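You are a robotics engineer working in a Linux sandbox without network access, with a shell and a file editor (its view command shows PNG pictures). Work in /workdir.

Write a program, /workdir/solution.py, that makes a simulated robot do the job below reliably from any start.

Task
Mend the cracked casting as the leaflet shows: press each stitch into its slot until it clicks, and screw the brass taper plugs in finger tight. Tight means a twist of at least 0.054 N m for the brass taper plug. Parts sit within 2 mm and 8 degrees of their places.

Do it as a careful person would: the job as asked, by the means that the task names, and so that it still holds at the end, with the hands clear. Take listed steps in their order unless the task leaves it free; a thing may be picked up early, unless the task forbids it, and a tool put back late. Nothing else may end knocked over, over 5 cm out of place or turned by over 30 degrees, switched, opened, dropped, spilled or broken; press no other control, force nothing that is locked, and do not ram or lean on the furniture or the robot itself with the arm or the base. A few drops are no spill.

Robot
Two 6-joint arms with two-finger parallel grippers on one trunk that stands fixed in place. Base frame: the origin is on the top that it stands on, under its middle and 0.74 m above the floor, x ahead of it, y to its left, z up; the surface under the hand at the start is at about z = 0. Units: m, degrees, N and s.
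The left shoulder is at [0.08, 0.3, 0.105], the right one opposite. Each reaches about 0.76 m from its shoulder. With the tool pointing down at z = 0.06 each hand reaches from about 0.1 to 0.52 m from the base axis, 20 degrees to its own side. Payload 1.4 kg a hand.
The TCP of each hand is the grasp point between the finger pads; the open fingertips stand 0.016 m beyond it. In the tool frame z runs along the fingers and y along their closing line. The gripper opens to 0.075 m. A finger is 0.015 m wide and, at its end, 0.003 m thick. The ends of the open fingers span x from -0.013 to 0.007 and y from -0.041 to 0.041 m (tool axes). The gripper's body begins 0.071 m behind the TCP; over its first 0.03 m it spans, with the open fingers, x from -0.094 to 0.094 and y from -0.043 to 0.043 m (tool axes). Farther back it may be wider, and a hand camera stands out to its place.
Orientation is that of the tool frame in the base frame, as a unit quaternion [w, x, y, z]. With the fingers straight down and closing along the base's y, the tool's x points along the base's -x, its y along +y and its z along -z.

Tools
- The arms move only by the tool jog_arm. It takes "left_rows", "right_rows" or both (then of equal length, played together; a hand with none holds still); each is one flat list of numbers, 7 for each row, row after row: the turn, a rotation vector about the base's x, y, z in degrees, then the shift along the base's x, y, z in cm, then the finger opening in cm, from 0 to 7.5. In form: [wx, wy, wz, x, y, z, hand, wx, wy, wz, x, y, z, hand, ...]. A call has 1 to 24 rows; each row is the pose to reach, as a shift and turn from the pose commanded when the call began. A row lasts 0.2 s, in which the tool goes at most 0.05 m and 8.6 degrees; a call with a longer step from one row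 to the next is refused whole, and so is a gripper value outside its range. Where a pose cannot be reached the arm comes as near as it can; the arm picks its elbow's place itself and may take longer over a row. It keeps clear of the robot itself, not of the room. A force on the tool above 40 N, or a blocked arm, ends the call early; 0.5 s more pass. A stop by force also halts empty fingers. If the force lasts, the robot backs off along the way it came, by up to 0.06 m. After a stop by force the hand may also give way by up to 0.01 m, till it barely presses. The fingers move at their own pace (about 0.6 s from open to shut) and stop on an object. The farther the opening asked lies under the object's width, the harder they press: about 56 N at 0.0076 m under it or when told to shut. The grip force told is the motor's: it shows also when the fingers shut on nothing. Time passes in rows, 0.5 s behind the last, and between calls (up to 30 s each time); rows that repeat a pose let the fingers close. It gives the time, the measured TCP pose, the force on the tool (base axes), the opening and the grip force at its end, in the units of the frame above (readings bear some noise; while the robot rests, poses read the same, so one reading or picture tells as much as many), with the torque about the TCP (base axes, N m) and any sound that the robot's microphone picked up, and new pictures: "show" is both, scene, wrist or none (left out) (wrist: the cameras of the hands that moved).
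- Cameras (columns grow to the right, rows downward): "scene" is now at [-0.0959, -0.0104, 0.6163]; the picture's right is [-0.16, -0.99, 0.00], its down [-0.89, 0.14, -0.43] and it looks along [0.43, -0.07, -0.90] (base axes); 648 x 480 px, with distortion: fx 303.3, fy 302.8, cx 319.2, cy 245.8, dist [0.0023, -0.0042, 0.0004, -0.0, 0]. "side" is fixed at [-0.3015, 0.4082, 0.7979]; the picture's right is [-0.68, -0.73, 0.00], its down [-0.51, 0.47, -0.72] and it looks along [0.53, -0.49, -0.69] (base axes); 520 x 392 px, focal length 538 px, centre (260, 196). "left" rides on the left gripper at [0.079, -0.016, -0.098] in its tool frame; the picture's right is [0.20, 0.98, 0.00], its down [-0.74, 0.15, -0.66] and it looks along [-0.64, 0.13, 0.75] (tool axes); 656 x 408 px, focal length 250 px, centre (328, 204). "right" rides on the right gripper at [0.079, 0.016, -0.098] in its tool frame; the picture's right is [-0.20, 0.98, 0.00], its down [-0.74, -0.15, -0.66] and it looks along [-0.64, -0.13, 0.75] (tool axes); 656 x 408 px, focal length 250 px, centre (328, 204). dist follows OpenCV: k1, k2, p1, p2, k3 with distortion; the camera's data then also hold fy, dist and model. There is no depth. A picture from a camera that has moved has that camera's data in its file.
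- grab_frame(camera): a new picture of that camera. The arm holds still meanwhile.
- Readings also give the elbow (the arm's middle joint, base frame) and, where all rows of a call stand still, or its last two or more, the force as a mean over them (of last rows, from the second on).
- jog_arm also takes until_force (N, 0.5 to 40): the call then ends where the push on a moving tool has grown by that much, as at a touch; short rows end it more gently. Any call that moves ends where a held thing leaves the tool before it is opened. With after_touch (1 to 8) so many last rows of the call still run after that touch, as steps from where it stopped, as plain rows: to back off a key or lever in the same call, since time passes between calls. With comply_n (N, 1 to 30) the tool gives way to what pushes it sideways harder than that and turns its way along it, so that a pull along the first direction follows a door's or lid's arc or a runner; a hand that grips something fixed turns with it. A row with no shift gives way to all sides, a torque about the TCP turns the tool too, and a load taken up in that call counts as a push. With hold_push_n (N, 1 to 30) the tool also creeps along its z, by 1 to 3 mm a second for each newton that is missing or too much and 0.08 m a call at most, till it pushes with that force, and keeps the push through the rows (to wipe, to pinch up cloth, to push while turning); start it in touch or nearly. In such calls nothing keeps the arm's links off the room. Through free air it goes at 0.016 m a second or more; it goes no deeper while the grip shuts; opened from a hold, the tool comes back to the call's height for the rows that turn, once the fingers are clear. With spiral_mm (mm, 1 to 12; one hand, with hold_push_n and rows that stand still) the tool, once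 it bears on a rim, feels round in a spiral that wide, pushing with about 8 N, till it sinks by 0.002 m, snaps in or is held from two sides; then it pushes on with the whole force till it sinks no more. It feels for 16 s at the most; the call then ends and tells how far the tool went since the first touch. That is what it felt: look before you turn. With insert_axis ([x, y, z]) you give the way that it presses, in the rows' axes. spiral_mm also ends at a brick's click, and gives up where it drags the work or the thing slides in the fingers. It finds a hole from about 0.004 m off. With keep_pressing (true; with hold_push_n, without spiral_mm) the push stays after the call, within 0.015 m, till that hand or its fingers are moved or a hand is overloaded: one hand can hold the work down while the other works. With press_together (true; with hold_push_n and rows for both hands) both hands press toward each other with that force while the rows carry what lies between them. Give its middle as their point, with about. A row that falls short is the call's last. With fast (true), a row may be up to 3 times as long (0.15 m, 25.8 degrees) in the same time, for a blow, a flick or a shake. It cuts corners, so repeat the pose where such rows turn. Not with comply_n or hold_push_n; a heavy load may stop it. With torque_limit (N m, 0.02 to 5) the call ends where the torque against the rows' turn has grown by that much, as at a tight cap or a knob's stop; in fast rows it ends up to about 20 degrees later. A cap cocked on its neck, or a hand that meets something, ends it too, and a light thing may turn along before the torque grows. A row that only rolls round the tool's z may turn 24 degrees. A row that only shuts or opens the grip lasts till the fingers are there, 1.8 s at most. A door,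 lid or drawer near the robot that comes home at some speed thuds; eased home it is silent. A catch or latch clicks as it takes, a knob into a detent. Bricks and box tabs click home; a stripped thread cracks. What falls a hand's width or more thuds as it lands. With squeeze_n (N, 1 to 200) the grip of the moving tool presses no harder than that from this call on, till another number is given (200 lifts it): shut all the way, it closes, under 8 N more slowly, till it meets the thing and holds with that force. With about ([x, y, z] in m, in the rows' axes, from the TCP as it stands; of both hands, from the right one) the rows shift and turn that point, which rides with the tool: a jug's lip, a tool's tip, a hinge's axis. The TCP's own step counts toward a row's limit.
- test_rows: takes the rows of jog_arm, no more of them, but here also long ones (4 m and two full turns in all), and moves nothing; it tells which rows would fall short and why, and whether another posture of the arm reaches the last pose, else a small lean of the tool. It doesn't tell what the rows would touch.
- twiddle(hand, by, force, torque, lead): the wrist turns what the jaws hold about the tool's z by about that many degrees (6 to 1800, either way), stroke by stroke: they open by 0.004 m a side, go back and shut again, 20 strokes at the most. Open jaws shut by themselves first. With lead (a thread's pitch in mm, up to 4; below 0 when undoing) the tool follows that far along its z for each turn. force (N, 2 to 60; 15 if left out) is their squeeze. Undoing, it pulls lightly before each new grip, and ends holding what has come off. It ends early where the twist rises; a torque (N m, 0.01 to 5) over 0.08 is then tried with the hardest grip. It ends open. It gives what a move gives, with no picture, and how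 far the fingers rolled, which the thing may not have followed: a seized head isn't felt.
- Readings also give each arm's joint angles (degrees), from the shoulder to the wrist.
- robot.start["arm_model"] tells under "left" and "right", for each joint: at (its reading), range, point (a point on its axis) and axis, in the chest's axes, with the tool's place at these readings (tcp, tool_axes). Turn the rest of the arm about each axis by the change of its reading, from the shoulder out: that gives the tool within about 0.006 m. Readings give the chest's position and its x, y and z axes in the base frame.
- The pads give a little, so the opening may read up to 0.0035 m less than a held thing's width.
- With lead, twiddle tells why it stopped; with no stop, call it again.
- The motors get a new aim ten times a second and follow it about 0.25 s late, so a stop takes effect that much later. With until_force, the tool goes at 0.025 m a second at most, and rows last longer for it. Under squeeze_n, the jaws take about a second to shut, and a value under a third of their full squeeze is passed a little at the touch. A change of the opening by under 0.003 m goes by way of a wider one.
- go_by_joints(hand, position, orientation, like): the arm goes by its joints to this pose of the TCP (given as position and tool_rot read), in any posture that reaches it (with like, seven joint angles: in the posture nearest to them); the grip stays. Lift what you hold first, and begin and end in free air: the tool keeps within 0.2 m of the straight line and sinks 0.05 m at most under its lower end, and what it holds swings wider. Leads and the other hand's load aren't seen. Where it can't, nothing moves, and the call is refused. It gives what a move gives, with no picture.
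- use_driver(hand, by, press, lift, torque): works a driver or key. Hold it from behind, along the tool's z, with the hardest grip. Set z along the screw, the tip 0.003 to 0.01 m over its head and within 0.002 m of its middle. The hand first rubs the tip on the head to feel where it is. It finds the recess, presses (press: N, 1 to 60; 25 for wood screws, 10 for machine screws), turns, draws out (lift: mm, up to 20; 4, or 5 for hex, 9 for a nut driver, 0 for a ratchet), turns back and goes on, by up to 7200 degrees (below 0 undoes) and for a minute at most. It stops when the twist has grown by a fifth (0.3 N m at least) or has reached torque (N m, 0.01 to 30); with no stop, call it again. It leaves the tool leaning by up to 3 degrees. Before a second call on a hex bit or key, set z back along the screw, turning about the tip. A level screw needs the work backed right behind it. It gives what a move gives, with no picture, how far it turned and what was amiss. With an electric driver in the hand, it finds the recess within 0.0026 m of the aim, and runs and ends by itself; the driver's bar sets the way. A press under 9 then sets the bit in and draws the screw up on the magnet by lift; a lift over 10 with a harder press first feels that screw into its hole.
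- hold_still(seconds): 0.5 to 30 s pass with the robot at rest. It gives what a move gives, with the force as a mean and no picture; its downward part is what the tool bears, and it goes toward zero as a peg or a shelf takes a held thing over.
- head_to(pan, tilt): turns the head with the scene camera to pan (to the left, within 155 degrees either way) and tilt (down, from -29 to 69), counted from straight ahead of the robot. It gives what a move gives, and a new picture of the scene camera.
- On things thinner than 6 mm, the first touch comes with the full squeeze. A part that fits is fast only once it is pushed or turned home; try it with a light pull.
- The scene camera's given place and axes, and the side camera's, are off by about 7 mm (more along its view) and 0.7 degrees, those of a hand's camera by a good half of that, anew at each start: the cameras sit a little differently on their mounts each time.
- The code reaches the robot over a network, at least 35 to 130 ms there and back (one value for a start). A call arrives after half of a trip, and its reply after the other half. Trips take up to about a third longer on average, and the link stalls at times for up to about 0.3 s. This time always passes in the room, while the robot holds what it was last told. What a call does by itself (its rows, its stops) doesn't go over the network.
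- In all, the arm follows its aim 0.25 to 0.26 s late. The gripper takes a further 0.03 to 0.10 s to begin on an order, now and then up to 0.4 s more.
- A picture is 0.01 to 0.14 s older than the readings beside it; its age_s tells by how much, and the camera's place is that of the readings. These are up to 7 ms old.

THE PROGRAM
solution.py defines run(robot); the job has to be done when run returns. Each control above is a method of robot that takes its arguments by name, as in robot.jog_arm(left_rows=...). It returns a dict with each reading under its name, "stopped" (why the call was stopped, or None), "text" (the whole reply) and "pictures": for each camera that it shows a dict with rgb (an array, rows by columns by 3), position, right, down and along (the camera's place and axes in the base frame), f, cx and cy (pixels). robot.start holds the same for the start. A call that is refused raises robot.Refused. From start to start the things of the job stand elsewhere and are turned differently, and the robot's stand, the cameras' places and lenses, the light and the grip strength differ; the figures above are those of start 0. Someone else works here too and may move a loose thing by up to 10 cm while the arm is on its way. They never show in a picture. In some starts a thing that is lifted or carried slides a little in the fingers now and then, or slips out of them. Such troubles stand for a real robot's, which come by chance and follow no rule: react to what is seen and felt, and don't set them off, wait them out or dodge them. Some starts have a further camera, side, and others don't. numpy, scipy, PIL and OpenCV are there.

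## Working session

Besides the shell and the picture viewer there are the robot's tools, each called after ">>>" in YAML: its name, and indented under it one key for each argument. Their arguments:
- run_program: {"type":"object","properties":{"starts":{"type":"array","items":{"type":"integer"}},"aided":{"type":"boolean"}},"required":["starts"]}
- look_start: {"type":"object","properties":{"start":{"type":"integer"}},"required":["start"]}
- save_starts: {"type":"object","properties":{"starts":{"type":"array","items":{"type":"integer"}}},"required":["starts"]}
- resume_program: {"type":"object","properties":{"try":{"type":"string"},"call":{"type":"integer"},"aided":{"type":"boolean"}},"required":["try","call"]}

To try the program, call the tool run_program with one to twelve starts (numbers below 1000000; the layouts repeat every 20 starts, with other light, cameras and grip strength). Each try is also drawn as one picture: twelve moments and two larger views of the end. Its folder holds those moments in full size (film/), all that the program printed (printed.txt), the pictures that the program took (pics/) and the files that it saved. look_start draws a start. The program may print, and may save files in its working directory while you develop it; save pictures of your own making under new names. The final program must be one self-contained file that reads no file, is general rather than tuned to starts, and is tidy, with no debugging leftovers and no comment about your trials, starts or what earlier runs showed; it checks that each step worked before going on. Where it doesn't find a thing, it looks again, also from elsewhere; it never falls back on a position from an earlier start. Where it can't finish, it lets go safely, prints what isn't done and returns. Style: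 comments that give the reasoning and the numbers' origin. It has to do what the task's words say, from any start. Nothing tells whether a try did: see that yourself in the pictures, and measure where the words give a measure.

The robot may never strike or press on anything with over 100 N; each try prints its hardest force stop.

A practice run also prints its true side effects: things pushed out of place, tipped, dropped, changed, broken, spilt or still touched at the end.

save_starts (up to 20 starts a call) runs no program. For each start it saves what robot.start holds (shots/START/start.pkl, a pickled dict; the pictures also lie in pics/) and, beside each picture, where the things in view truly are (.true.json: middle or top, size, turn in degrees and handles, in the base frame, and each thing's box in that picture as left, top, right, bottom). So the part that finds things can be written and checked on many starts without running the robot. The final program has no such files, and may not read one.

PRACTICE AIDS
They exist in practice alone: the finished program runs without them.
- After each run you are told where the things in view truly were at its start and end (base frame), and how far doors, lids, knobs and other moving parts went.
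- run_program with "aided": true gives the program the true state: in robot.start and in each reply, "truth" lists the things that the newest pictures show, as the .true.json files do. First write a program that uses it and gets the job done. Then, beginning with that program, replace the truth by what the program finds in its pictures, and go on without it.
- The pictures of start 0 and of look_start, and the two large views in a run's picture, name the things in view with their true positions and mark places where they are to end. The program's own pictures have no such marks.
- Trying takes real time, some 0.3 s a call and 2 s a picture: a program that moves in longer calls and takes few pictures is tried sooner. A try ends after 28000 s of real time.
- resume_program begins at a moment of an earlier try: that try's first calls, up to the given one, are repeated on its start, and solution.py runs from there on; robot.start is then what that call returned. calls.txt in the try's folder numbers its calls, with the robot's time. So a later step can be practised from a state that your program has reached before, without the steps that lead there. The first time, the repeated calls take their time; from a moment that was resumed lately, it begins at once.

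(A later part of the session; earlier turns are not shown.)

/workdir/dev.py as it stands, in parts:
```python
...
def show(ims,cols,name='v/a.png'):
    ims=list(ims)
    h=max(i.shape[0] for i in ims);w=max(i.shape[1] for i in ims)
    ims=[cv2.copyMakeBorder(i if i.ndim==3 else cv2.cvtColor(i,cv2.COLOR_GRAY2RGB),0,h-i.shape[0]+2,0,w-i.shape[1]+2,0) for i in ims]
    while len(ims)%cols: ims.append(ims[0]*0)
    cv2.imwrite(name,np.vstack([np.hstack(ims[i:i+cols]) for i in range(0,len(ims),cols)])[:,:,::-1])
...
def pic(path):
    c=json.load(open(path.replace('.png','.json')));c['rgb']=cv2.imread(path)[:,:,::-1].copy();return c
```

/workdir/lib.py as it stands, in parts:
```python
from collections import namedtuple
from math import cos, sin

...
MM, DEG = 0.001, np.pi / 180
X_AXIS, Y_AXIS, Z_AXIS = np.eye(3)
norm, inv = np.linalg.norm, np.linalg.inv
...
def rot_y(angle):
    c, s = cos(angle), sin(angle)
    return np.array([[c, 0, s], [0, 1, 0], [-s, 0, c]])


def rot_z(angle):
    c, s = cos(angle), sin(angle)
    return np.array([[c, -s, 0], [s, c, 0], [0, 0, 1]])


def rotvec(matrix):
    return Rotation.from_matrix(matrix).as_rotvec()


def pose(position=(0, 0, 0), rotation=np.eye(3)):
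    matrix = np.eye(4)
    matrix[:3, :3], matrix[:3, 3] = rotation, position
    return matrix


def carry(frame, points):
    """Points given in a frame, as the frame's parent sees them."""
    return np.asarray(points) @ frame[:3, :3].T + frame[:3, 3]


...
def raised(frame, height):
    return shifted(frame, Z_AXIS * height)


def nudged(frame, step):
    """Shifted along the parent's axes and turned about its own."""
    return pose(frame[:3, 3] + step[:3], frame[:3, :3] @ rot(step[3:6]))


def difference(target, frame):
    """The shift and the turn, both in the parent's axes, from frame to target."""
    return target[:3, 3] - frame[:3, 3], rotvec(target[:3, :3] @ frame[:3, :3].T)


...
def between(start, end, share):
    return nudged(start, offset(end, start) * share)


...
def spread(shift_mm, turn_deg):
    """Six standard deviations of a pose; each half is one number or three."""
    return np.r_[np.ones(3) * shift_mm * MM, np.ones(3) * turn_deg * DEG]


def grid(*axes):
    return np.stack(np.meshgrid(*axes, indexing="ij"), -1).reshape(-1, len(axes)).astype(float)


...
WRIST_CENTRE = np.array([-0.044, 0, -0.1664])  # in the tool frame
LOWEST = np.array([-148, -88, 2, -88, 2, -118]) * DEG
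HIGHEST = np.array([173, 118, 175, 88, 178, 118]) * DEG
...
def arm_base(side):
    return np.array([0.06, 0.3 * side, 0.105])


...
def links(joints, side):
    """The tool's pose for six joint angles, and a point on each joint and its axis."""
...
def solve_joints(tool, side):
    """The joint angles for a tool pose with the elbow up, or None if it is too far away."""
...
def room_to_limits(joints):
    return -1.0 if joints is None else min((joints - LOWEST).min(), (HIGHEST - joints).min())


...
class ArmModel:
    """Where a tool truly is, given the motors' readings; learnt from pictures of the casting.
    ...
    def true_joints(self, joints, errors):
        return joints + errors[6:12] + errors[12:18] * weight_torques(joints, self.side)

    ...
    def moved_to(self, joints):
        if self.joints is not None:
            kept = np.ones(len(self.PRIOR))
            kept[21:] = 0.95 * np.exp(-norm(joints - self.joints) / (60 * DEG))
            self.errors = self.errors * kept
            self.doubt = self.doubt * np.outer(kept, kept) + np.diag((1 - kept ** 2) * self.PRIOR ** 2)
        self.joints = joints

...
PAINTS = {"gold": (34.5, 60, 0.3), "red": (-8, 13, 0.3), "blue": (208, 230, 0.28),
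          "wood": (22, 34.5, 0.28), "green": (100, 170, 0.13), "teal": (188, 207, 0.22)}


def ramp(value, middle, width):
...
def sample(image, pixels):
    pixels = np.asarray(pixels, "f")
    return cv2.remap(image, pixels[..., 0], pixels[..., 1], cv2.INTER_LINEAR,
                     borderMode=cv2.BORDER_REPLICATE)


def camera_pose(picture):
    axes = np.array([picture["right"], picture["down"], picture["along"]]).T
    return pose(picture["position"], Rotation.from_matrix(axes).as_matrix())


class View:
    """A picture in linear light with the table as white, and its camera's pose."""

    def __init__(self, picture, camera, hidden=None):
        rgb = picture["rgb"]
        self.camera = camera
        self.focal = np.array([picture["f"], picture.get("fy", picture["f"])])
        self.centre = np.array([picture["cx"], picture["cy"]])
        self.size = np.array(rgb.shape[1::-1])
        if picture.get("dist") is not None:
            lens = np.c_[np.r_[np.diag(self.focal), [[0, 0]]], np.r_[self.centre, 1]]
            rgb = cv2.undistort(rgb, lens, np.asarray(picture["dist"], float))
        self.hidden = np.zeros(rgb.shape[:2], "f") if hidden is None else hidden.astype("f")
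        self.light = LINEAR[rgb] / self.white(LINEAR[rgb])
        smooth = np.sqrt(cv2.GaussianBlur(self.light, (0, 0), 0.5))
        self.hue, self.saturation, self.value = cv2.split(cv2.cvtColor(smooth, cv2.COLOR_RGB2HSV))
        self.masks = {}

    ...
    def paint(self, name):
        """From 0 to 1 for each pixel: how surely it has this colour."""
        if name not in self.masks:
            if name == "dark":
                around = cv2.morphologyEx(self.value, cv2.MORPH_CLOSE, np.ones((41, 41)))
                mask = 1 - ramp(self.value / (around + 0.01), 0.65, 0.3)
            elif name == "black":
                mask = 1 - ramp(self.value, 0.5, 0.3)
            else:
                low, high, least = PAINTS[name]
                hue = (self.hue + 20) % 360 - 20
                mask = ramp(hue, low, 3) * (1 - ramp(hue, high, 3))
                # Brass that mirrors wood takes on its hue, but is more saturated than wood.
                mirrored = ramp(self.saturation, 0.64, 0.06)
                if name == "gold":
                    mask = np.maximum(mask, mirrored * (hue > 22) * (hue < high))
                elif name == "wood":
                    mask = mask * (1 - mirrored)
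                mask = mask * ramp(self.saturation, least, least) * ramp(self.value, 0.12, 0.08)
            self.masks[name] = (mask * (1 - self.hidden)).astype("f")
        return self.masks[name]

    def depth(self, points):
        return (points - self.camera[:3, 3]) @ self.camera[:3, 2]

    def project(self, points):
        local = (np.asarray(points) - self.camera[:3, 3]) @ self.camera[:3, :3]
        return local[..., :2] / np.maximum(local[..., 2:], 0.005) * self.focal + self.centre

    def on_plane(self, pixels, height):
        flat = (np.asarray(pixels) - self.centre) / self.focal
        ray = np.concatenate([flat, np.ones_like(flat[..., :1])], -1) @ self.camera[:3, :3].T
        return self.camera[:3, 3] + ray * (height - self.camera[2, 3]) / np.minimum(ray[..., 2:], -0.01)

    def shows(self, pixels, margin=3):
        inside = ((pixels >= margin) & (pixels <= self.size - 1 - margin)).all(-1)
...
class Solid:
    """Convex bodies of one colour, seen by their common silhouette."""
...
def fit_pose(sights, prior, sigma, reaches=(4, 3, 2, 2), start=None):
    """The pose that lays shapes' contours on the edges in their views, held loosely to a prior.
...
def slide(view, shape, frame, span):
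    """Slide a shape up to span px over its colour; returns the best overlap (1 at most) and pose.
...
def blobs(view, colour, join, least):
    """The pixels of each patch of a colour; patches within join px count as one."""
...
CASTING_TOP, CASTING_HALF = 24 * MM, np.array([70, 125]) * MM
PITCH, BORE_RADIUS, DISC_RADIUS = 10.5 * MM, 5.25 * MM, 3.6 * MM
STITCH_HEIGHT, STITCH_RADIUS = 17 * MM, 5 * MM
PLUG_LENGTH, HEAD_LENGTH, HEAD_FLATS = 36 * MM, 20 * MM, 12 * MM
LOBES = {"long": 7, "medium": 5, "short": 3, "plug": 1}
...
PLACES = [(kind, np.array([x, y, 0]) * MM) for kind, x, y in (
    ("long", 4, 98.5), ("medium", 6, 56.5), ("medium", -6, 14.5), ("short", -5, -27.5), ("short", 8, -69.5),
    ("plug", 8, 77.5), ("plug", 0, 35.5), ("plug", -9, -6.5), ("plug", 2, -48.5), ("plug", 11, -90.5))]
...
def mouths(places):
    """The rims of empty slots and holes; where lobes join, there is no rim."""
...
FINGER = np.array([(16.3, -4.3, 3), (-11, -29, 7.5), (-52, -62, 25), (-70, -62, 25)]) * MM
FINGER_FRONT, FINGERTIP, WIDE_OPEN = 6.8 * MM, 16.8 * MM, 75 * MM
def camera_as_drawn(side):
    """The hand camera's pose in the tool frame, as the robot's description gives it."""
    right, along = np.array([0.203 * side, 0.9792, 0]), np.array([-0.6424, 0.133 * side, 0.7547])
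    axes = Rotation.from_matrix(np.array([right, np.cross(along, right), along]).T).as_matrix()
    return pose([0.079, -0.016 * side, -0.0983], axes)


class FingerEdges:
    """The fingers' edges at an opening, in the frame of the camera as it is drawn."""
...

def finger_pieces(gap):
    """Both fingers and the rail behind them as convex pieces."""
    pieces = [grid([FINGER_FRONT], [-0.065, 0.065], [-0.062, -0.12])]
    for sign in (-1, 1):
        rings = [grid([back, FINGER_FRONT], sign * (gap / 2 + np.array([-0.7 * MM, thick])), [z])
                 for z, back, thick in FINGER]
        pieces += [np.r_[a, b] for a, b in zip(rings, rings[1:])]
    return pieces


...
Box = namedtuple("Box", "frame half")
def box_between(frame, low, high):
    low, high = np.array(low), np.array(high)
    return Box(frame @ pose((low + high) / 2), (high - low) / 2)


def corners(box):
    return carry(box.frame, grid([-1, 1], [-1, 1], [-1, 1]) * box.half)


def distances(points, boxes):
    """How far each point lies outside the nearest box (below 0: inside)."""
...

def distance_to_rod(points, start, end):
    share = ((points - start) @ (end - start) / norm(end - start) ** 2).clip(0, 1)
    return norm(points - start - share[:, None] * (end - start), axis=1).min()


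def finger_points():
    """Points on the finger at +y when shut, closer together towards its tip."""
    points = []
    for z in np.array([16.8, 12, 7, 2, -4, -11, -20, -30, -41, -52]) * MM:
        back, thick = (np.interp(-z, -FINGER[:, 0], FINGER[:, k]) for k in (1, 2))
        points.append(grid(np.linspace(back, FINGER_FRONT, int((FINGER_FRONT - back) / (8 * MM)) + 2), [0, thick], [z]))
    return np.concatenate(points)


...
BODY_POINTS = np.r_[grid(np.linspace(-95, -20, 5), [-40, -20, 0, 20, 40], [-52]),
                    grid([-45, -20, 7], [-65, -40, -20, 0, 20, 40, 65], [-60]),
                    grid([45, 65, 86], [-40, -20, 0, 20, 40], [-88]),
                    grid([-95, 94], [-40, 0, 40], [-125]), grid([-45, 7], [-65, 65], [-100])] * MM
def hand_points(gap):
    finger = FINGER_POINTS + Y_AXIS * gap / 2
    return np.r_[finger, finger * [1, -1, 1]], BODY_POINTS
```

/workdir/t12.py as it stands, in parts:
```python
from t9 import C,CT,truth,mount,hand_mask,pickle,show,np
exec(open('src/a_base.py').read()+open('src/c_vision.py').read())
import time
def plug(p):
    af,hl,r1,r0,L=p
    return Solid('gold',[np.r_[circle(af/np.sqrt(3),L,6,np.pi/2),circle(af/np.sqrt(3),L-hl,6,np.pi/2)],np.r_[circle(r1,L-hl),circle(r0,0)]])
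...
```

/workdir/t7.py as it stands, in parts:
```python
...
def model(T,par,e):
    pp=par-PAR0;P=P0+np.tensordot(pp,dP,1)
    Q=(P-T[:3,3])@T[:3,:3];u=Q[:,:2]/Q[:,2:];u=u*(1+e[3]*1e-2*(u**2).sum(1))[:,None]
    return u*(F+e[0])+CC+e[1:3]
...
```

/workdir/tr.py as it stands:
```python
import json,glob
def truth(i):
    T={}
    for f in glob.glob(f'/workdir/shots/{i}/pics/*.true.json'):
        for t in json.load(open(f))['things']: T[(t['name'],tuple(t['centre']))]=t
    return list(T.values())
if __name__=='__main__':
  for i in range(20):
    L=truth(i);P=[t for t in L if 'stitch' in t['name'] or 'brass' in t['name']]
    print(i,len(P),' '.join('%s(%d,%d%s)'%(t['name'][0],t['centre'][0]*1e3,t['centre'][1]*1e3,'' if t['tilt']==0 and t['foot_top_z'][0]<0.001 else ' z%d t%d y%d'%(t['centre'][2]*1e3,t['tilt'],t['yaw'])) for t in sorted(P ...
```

```bash
cd /workdir && python3 - <<'E'
import re
def sub(f,a,b):
    s=open(f).read();assert a in s,(f,a);open(f,'w').write(s.replace(a,b))
sub('src/a_base.py','from collections import namedtuple\n','import copy\nimport re\nfrom collections import namedtuple\nfrom itertools import product\n')
sub('src/b_arm.py','LOWEST = np.array([-148, -88, 2, -88, 2, -118]) * DEG','LOWEST = np.array([-148, -88, 22, -88, 2, -118]) * DEG  # the elbow is kept from straightening (at 14)')
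s=open('src/g_bench.py').read()
i=s.index('def finger_points')
tail=s[i:];open('src/g_bench.py','w').write(s[:i])
e=open('src/e_gripper.py').read()
e=e[:e.index('def finger_pieces')]+'''def finger_pieces(gap, sign):
    """One finger and the rail behind it as convex pieces."""
    rings = [grid([back, FINGER_FRONT], sign * (gap / 2 + np.array([-0.7 * MM, thick])), [z])
             for z, back, thick in FINGER]
    return [grid([FINGER_FRONT], [-0.065, 0.065], [-0.062, -0.12])] + [np.r_[a, b] for a, b in zip(rings, rings[1:])]


'''+tail+'\n\n'
open('src/e_gripper.py','w').write(e)
sub('src/c_vision.py','''    def __init__(self, picture, camera, hidden=None):''','''    def __init__(self, picture, camera):''')
sub('src/c_vision.py','''        self.hidden = np.zeros(rgb.shape[:2], "f") if hidden is None else hidden.astype("f")''','''        self.hidden = np.zeros(rgb.shape[:2], "f")''')
sub('src/c_vision.py','''            self.masks[name] = (mask * (1 - self.hidden)).astype("f")
        return self.masks[name]
''','''            self.masks[name] = (mask * (1 - self.hidden)).astype("f")
        return self.masks[name]

    def behind(self, bodies):
        """The same view, blind where these convex bodies are."""
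        view, mask = copy.copy(self), np.zeros(self.hidden.shape, np.uint8)
        for body in bodies:
            depth = self.depth(body)
            ahead, back = body[depth > NEAR], body[depth <= NEAR]
            if len(ahead):
                share = (depth[depth > NEAR, None] - NEAR) / (depth[depth > NEAR, None] - depth[depth <= NEAR])
                cut = (ahead[:, None] + share[..., None] * (back - ahead[:, None])).reshape(-1, 3)
                cv2.fillConvexPoly(mask, cv2.convexHull(np.int32(self.project(np.r_[ahead, cut]).round())), 1)
        view.hidden, view.masks = np.maximum(self.hidden, cv2.dilate(mask, np.ones((3, 3)))), {}
        return view
''')
sub('src/c_vision.py','''"teal": (188, 207, 0.22)}
''','''"teal": (188, 207, 0.22)}
NEAR = 0.02  # what is nearer to the lens than this is cut off
''')
E
cat > src/f_hand.py <<'E'
# ---------------------------------------------------------------- moving a hand

# How far a joint's aim must lead it before friction lets it arrive.
FRICTION_LEAD = np.array([0.07, 0.1, 0.12, 0.5, 0.5, 0.6]) * DEG
TOUCH = 7  # N: just above what the joints' friction feigns on a slow descent


class Trouble(Exception):
    """A step did not work out; the hand is still where the step left it."""


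def distance_to_rod(points, start, end):
    share = ((points - start) @ (end - start) / norm(end - start) ** 2).clip(0, 1)
    return norm(points - start - share[:, None] * (end - start), axis=1).min()


def in_steps(joints, goal, step):
    count = int(np.abs(goal - joints).max() / step) + 1
    return list(np.linspace(joints, goal, count + 1)[1:])


class Hand:
    """One arm. Its poses are true ones; only `aim` and `read` are in the motors' terms."""

    def __init__(self, robot, name):
        self.robot, self.name, self.side = robot, name, 1 if name == "left" else -1
        self.model, self.mount = ArmModel(self.side), camera_as_drawn(self.side)
        self.sounds, self.adrift, self.held = [], False, None
        self.take(robot.start)
        self.aim, self.opening = self.read, WIDE_OPEN

    def take(self, reply):
        self.reply = reply
        w, x, y, z = reply[self.name + "_tool_rot"]
        self.read = pose(reply[self.name + "_position"], Rotation.from_quat([x, y, z, w]).as_matrix())
        self.gap = reply[self.name + "_finger_gap"]
        self.joints = solve_joints(self.read, self.side)
        self.model.moved_to(self.joints)
        self.sounds.append(str(reply.get("heard")))
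        return reply

    def where(self):
        return self.model.tool(self.joints)

    def reaches(self, tool, margin=2 * DEG):
        return room_to_limits(self.model.readings_for(tool)) > margin

    def rows(self, aims):
        steps = [difference(aim, self.aim) for aim in aims]
        rows = [np.r_[turn / DEG, shift * 100, self.opening * 100] for shift, turn in steps]
        return {self.name + "_rows": np.concatenate(rows).tolist()}

    def refused(self, path):
        """Which of these joint readings the robot would not reach because its own body is in the way."""
        aims, base = [links(joints, self.side)[0] for joints in path], arm_base(self.side)
        body = np.concatenate([carry(aim, BODY_POINTS) for aim in aims])
        if min(distance_to_rod(body, 0 * Z_AXIS, Z_AXIS), distance_to_rod(body, base * [1, 1, 0], base)) > 0.11:
            return set()
        text = self.robot.test_rows(**self.rows(aims))["text"]
        return {int(row) - 1 for row in re.findall(r"\d+", text.split("(")[0])}

    def jog(self, aims, per_call=22, show="none", **options):
        """Play these aims; False if the robot stopped or fell short."""
        for first in range(0, len(aims), per_call):
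            chunk, last = aims[first:first + per_call], first + per_call >= len(aims)
            reply = self.take(self.robot.jog_arm(**self.rows(chunk), show=show if last else "none", **options))
            if reply["stopped"] or any("out of reach" in key for key in reply):
                self.aim, self.adrift = self.read, True
                return False
            self.aim = chunk[-1]
        return True

    def anchor(self):
        """After a stop the robot's command is known only roughly; in free air, set it anew."""
        if self.adrift:
            aim, reading = self.read, lambda key: self.reply[f"{self.name}_{key}"]
            self.take(self.robot.go_by_joints(hand=self.name, position=reading("position"),
                                              orientation=reading("tool_rot"), like=reading("joint angles")))
            self.aim, self.adrift = aim, False

    def readings_for(self, tool):
        joints = self.model.readings_for(tool)
        if room_to_limits(joints) < 0:
            raise Trouble("out of reach")
        return joints

    def aims_to(self, tool, step):
        aim = links(self.readings_for(tool), self.side)[0]
        shift, turn = difference(aim, self.aim)
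        count = int(max(norm(shift) / step, norm(turn) / (7 * DEG))) + 1
        return [between(self.aim, aim, k / count) for k in range(1, count + 1)]

    def line(self, tool, step=12 * MM):
        if not self.jog(self.aims_to(tool, step)):
            raise Trouble("the hand was held up")

    def follow(self, waypoints):
        """Go by the joints, in rows of up to 35 mm and 8 degrees, with a row of rest at each corner."""
        aims, joints = [self.aim], solve_joints(self.aim, self.side)
        for goal in waypoints:
            fine = [links(step, self.side)[0] for step in in_steps(joints, goal, 0.25 * DEG)]
            for aim in fine:
                shift, turn = difference(aim, aims[-1])
                if norm(shift) > 32 * MM or norm(turn) > 7 * DEG:
                    aims.append(aim)
            aims, joints = aims + [fine[-1]] * (1 + (len(fine) > 1)), goal
        if not self.jog(aims[1:]):
            raise Trouble("the arm was held up")

    def settle(self, tool):
        """Come to within about half a millimetre of a pose, in spite of the joints' friction."""
        if norm(difference(tool, self.aim_as_true())[0]) > 6 * MM or norm(difference(tool, self.where())[1]) > 3 * DEG:
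            self.line(tool)
        for _ in range(2):
            goal = self.readings_for(tool)
            lead = FRICTION_LEAD * np.tanh((goal - self.joints) / (0.15 * DEG))
            if not self.jog([links(goal + lead, self.side)[0]] * 3):
                raise Trouble("the hand was held up")
            if norm(difference(tool, self.where())[0]) < 0.4 * MM:
                return

    def aim_as_true(self):
        return self.model.tool(solve_joints(self.aim, self.side))

    def lower(self, depth, force=TOUCH, step=2.5 * MM):
        """Go straight down; True if something was met on the way."""
        start, aims = self.aim, self.aims_to(raised(self.aim_as_true(), -depth), step)
        if self.jog(aims, until_force=force):
            return False
        if not self.reply["stopped"]:
            raise Trouble("out of reach")
        # After a touch the command lies on the rows' line, as far along as the tool got.
        way = difference(aims[-1], start)[0]
        self.aim = between(start, aims[-1], difference(self.read, start)[0] @ way / (way @ way))
        return True

    def rise(self, height, step=8 * MM):
        self.line(raised(self.aim_as_true(), height), step)

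    def grip(self, opening, **options):
        self.opening = opening
        self.jog([self.aim], **options)

    def picture(self):
        """The arm creeps for some tenths of a second, and pictures lag: so wait two rows."""
        self.jog([self.aim] * 2, show="wrist")
        return self.reply["pictures"][self.name]

    def look(self):
        """A view past the finger on the camera's side; the other one hides nothing that is between them."""
        return self.past_finger(View(self.picture(), self.where() @ self.mount), -self.side)

    def past_finger(self, view, sign):
        return view.behind([carry(self.where(), piece) for piece in finger_pieces(self.gap, sign)])

    def find_own_camera(self):
        """Learn how the camera sits on the hand, from the fingers at two openings."""
        camera, sights = self.where() @ camera_as_drawn(self.side), []
        for opening in (20 * MM, 60 * MM):
            self.grip(opening)
            sights.append((View(self.picture(), camera), FingerEdges(self.side, self.gap)))
        fit = fit_pose(sights, camera, spread(3, 0.4), (24, 16, 10, 6, 4, 3))
        self.mount = camera_as_drawn(self.side) @ inv(fit.frame) @ camera
        return fit.matched > 0.5 * fit.in_sight


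E
python3 - <<'E'
s=open('/workdir/src/g_bench.py').read()
s=s[:s.index('def distance_to_rod')]
s+='''def part_box(kind, frame):
    if kind == "plug":
        return box_between(frame, [-7 * MM, -6.5 * MM, 0], [7 * MM, 6.5 * MM, PLUG_LENGTH])
    half = (LOBES[kind] - 1) / 2 * PITCH + STITCH_RADIUS
    return box_between(frame, [-half, -STITCH_RADIUS, 0], [half, STITCH_RADIUS, STITCH_HEIGHT])


class Part:
    """A stitch or a plug. Its place is the index into PLACES once it has been put there."""

    def __init__(self, kind, frame, score=0.0):
        self.kind, self.frame, self.score = kind, frame, score
        self.place, self.failed = None, []

    def box(self):
        return part_box(self.kind, self.frame)

    def middle(self):
        return self.box().frame[:3, 3]


class Bench:
    """What is known of the bench. The world's frame is the one in which the casting was first seen."""

    def __init__(self, casting=None, tall=()):
        self.casting, self.tall, self.blocks, self.parts = casting, list(tall), [], []

    def low(self):
        if self.casting is None:
            return []
        return [box_between(self.casting, np.r_[-CASTING_HALF, -CASTING_TOP], np.r_[CASTING_HALF, 0])] + self.blocks

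    def loose(self, kind=None):
        return [part for part in self.parts if part.place is None and kind in (None, part.kind)]

    def boxes(self, without=None):
        return self.tall + self.low() + [part.box() for part in self.parts if part is not without]

    def room(self, hand, joints, gap, boxes):
        """The least distance from an arm to these boxes; below 0 also if it would touch the table."""
        tool = hand.model.tool(joints)
        fingers, body = (carry(tool, points) for points in hand_points(gap))
        _, places, _ = links(hand.model.true_joints(joints, hand.model.errors), hand.side)
        arm = np.r_[np.linspace(places[2], places[3], 5), places[4:5]] + hand.model.errors[:3]
        if min(fingers[:, 2].min(), body[:, 2].min() - 2 * MM, arm[:, 2].min() - 45 * MM) < 1 * MM:
            return -1.0
        # The body's points lie 20 mm apart, so they count as balls; so do the forearm's.
        radii = np.r_[np.zeros(len(fingers)), np.full(len(body), 7 * MM), np.full(len(arm), 45 * MM)]
        near = [box for box in boxes if norm(box.frame[:2, 3] - tool[:2, 3]) < norm(box.half) + 0.2]
        return (distances(np.r_[fingers, body, arm], near) - radii).min()


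'''
open('/workdir/src/g_bench.py','w').write(s)
E
cat > src/h_scene.py <<'E'
# ---------------------------------------------------------------- finding the big things

# The leaflet is an A3 sheet that leans back on a stand. Its three dark pictures (mm, from the
# middle of its lower edge: to the left and up the sheet) tell where it is.
LEAFLET_LEAN = 27 * DEG
LEAFLET_PRINT = Solid("dark", [np.insert(np.array(quad), 0, 0, 1) @ rot_y(LEAFLET_LEAN).T * MM for quad in (
    [(-52, 104), (-189, 104), (-189, 26), (-52, 26)], [(102, 55), (86, 116), (-41, 84), (-25, 22)],
    [(204, 192), (194, 232), (111, 210), (122, 170)])], rim=10 * MM)
BLOCK_HEIGHT, TESTER_SIZE = 22 * MM, np.array([0.11, 0.24, 0.11])


def search_mouths(view, casting, span, heights, sigma):
    """The casting's pose from its empty slots and holes, when it is known only roughly."""
    shape = mouths(PLACES)
    tries = sorted((slide(view, shape, nudged(casting, np.r_[0, 0, z * MM, 0, 0, yaw * DEG]), span)
                    for yaw in range(-9, 10, 3) for z in heights), key=lambda found: -found[0])
    fits = [fit_pose([(view, shape)], casting, sigma, (8, 6, 4, 3, 2, 2), frame) for _, frame in tries[:4]]
    return max(fits, key=lambda fit: fit.matched)


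def find_casting(view):
    """Try each green patch within the arms' reach; only the casting has the pattern of mouths."""
    fits = []
    for pixels in blobs(view, "green", 12, 400):
        points = view.on_plane(pixels, CASTING_TOP)
        middle = np.percentile(points, [2, 98], 0).mean(0)
        if 0.1 < middle[0] < 0.6 and abs(middle[1]) < 0.6:
            fits.append(search_mouths(view, pose(middle), 14, [0], spread((20, 20, 0.1), (0.1, 0.1, 5))))
    best = max(fits, key=lambda fit: fit.matched, default=None)
    return best.frame if best and best.matched > 0.5 * len(mouths(PLACES).points) else None


def find_leaflet(view, casting):
    """Boxes for the sheet and for the stand behind it, which lies beyond the casting."""
    tries = [slide(view, LEAFLET_PRINT, pose(casting[:3, 3] * [1, 1, 0] + [0.18, y, 0], rot_z(yaw * DEG)), 40)
             for y in (-0.1, 0, 0.1) for yaw in (-14, -7, 0, 7, 14)]
    score, frame = max((slide(view, LEAFLET_PRINT, frame, 8) for _, frame in tries), key=lambda found: found[0])
    if score < 0.5:
        return None
    frame = fit_pose([(view, LEAFLET_PRINT)], frame, spread((20, 20, 0.1), (0.1, 0.1, 5)), (6, 4, 3, 2)).frame
    return [box_between(frame @ pose(rotation=rot_y(LEAFLET_LEAN)), [-6 * MM, -0.215, 0], [0.08, 0.215, 0.3]),
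            box_between(frame, [-6 * MM, -0.215, 0], [0.2, 0.215, 0.012])]


def find_tester(view):
    """Boxes for the teal tester of the other job and for the chart that stands behind it.

    Seen from above, only its lower edges lie where they seem to lie on the table; all the rest
    seems farther away. So its near corner is the nearest that any of its pixels seems.
    """
    mask = cv2.morphologyEx((view.paint("teal") > 0.5).astype(np.uint8), cv2.MORPH_OPEN, np.ones((2, 2)))
    _, labels, stats, _ = cv2.connectedComponentsWithStats(mask)
    boxes = []
    for label in np.flatnonzero(stats[1:, cv2.CC_STAT_AREA] > 800) + 1:
        points = view.on_plane(np.argwhere(labels == label)[:, ::-1], 0)
        right = points[:, 1].min()
        corner = pose([points[points[:, 1] < right + 0.1, 0].min(), right, 0])
        if 0.15 < corner[0, 3] < 0.7 and 0 < right < 0.5:
            boxes += [box_between(corner, np.full(3, -5 * MM), TESTER_SIZE + 5 * MM),
                      box_between(corner, [TESTER_SIZE[0], -0.05, 0], [0.3, 0.4, 0.35])]
    return boxes


def find_blocks(views):
    """The wooden blocks: a spot is under one if it shows wood both at its foot and at its top."""
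    cell = 2 * MM
    xs, ys = np.arange(0.05, 0.6, cell), np.arange(-0.75, 0.45, cell)
    spots = grid(xs, ys, [0]).reshape(len(xs), len(ys), 3)
    wood, seen = np.zeros(spots.shape[:2]), np.zeros(spots.shape[:2])
    for view in views:
        foot, top = (view.project(spots + Z_AXIS * z) for z in (2 * MM, BLOCK_HEIGHT - 2 * MM))
        clear = np.where(view.hidden > 0, 0, 1).astype("f")
        clear[[0, -1]], clear[:, [0, -1]] = 0, 0
        weight = sample(clear, foot) * sample(clear, top) * (np.abs(view.depth(spots) - 0.23) < 0.19)
        wood += weight * np.minimum(sample(view.paint("wood"), foot), sample(view.paint("wood"), top))
        seen += weight
    mask = cv2.morphologyEx(cv2.blur(wood / (seen + 0.01), (3, 3)), cv2.MORPH_CLOSE, np.ones((3, 3))) > 0.3
    mask = cv2.morphologyEx(mask.astype(np.uint8), cv2.MORPH_OPEN, np.ones((7, 7)))
    blocks = []
    for contour in cv2.findContours(mask, cv2.RETR_EXTERNAL, cv2.CHAIN_APPROX_SIMPLE)[0]:
        (column, row), (wide, deep), angle = cv2.minAreaRect(contour)
        if wide * deep * cell ** 2 > 0.05 ** 2:
            frame = pose([xs[0] + row * cell, ys[0] + column * cell, BLOCK_HEIGHT / 2], rot_z(-angle * DEG))
            blocks.append(Box(frame, np.array([(deep + 1) * cell, (wide + 1) * cell, BLOCK_HEIGHT]) / 2))
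    return blocks


E
python3 build.py; cat > t18.py <<'E'
from lib import *
from dev import show,pic
from tr import truth
import glob,time
np.set_printoptions(precision=0,suppress=True,linewidth=170)
def wire(im,v,box,col=(255,0,255)):
    c=corners(box)
    for a in range(8):
        for b in (1,2,4):
            if not a&b:
                P=np.linspace(c[a],c[a|b],20);P=P[v.depth(P)>0.03]
                if len(P)>1: cv2.polylines(im,[np.int32(v.project(P)*16)],False,col,1,cv2.LINE_AA,4)
if __name__=='__main__':
  ims=[]
  for i in (1,2,6,8,11,12,13,14,17,19):
    p=pic(f'runs/016_start{i}/pics/004_scene.png');v=View(p,camera_pose(p));t=time.time()
    c=find_casting(v);L=find_leaflet(v,c);im=p['rgb'].copy()
    p2=pic(f'runs/016_start{i}/pics/005_scene.png');v2=View(p2,camera_pose(p2));T=find_tester(v2)
    print(i,c[:3,3]/MM,rotvec(c[:3,:3])[2]/DEG//1,L and (corners(L[1])[[0,2]].mean(0)/MM,rotvec(L[1].frame[:3,:3])[2]/DEG//1),[b.frame[:3,3]/MM for b in T[::2]],[(np.array(t['centre'])/MM,t['yaw']) for t in truth(i) if t['name'] in('leaflet','winding tester')],'%.1f'%(time.time()-t))
    for b in (L or [])+T[:1]+Bench(c).low(): wire(im,v,b)
    ims.append(im[:330])
  show(ims[:6],2)
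E
python3 t18.py
```

```text
1 [ 274. -222.   24.] 0.0 (array([ 404., -306.,   -0.]), np.float64(2.0)) [array([505., 419.,  55.])] [(array([ 523., -308.,  133.]), -87.0), (array([460., 405.,  55.]), -90.0)] 0.2
2 [ 334. -134.   24.] 0.0 (array([ 524., -119.,   -0.]), np.float64(11.0)) [] [] 0.2
6 [ 352. -175.   24.] 0.0 (array([ 517., -200.,    0.]), np.float64(7.0)) [array([586., 471.,  55.])] [] 0.2
8 [ 344. -271.   24.] 0.0 (array([ 530., -251.,    0.]), np.float64(3.0)) [] [(array([510., 355.,  55.]), -90.0)] 0.2
11 [ 342. -119.   24.] 0.0 (array([ 507., -178.,   -0.]), np.float64(-7.0)) [] [] 0.2
12 [ 340. -132.   24.] 0.0 (array([ 534., -202.,    0.]), np.float64(-5.0)) [] [] 0.2
13 [ 356. -225.   24.] 0.0 (array([ 532., -164.,    0.]), np.float64(-5.0)) [] [(array([510., 405.,  55.]), -90.0)] 0.2
14 [ 359. -236.   24.] 0.0 (array([ 534., -136.,    0.]), np.float64(-8.0)) [] [(array([510., 405.,  55.]), -90.0)] 0.2
17 [ 241. -230.   24.] -1.0 (array([ 439., -266.,    0.]), np.float64(-9.0)) [] [(array([410., 405.,  55.]), -90.0)] 0.3
19 [ 247. -281.   24.] 0.0 (array([ 443., -222.,    0.]), np.float64(0.0)) [] [(array([410., 355.,  55.]), -90.0), (array([ 529., -218.,  133.]), -90.0)] 0.2
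```

View /workdir/v/a.png

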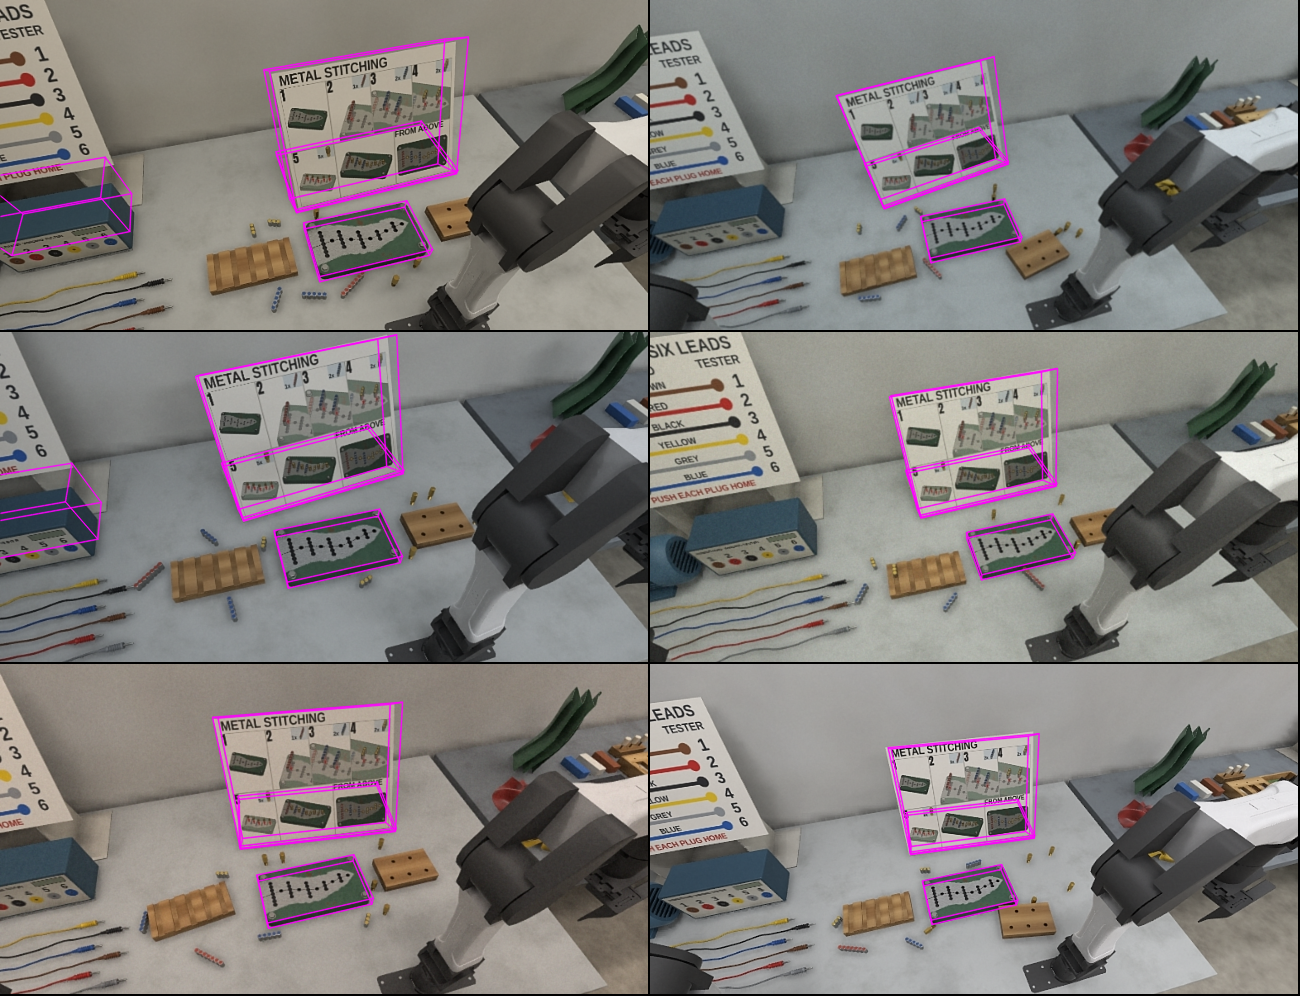

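```bash
cd /workdir && cat > t19.py <<'E'
from t18 import *
ims=[]
for i in (1,8,13,14,17,19):
    p=pic(f'runs/016_start{i}/pics/005_scene.png');v=View(p,camera_pose(p))
    t=[t for t in truth(i) if 'tester' in t['name']][0];c=np.array(t['centre'])
    px=v.project(c+grid([-.02,0,.02],[-.08,0,.08],[.055]));px2=v.project(c+grid([-.02,0,.02],[-.12],[0,.02]))
    print(i,[(np.median(sample(v.hue,q[None])).round(),round(float(np.median(sample(v.saturation,q[None]))),2)) for q in (px,px2)])
    im=p['rgb'].copy();im[v.paint('teal')>0.5]=(255,0,255);ims.append(cv2.resize(im[40:240,100:380],None,fx=1.5,fy=1.5))
show(ims,3)
E
python3 t19.py
```

```text
1 [(np.float32(206.0), 0.41), (np.float32(207.0), 0.29)]
8 [(np.float32(206.0), 0.4), (np.float32(206.0), 0.13)]
13 [(np.float32(208.0), 0.41), (np.float32(206.0), 0.17)]
14 [(np.float32(207.0), 0.4), (np.float32(208.0), 0.28)]
17 [(np.float32(207.0), 0.38), (np.float32(209.0), 0.29)]
19 [(np.float32(207.0), 0.41), (np.float32(206.0), 0.23)]
```

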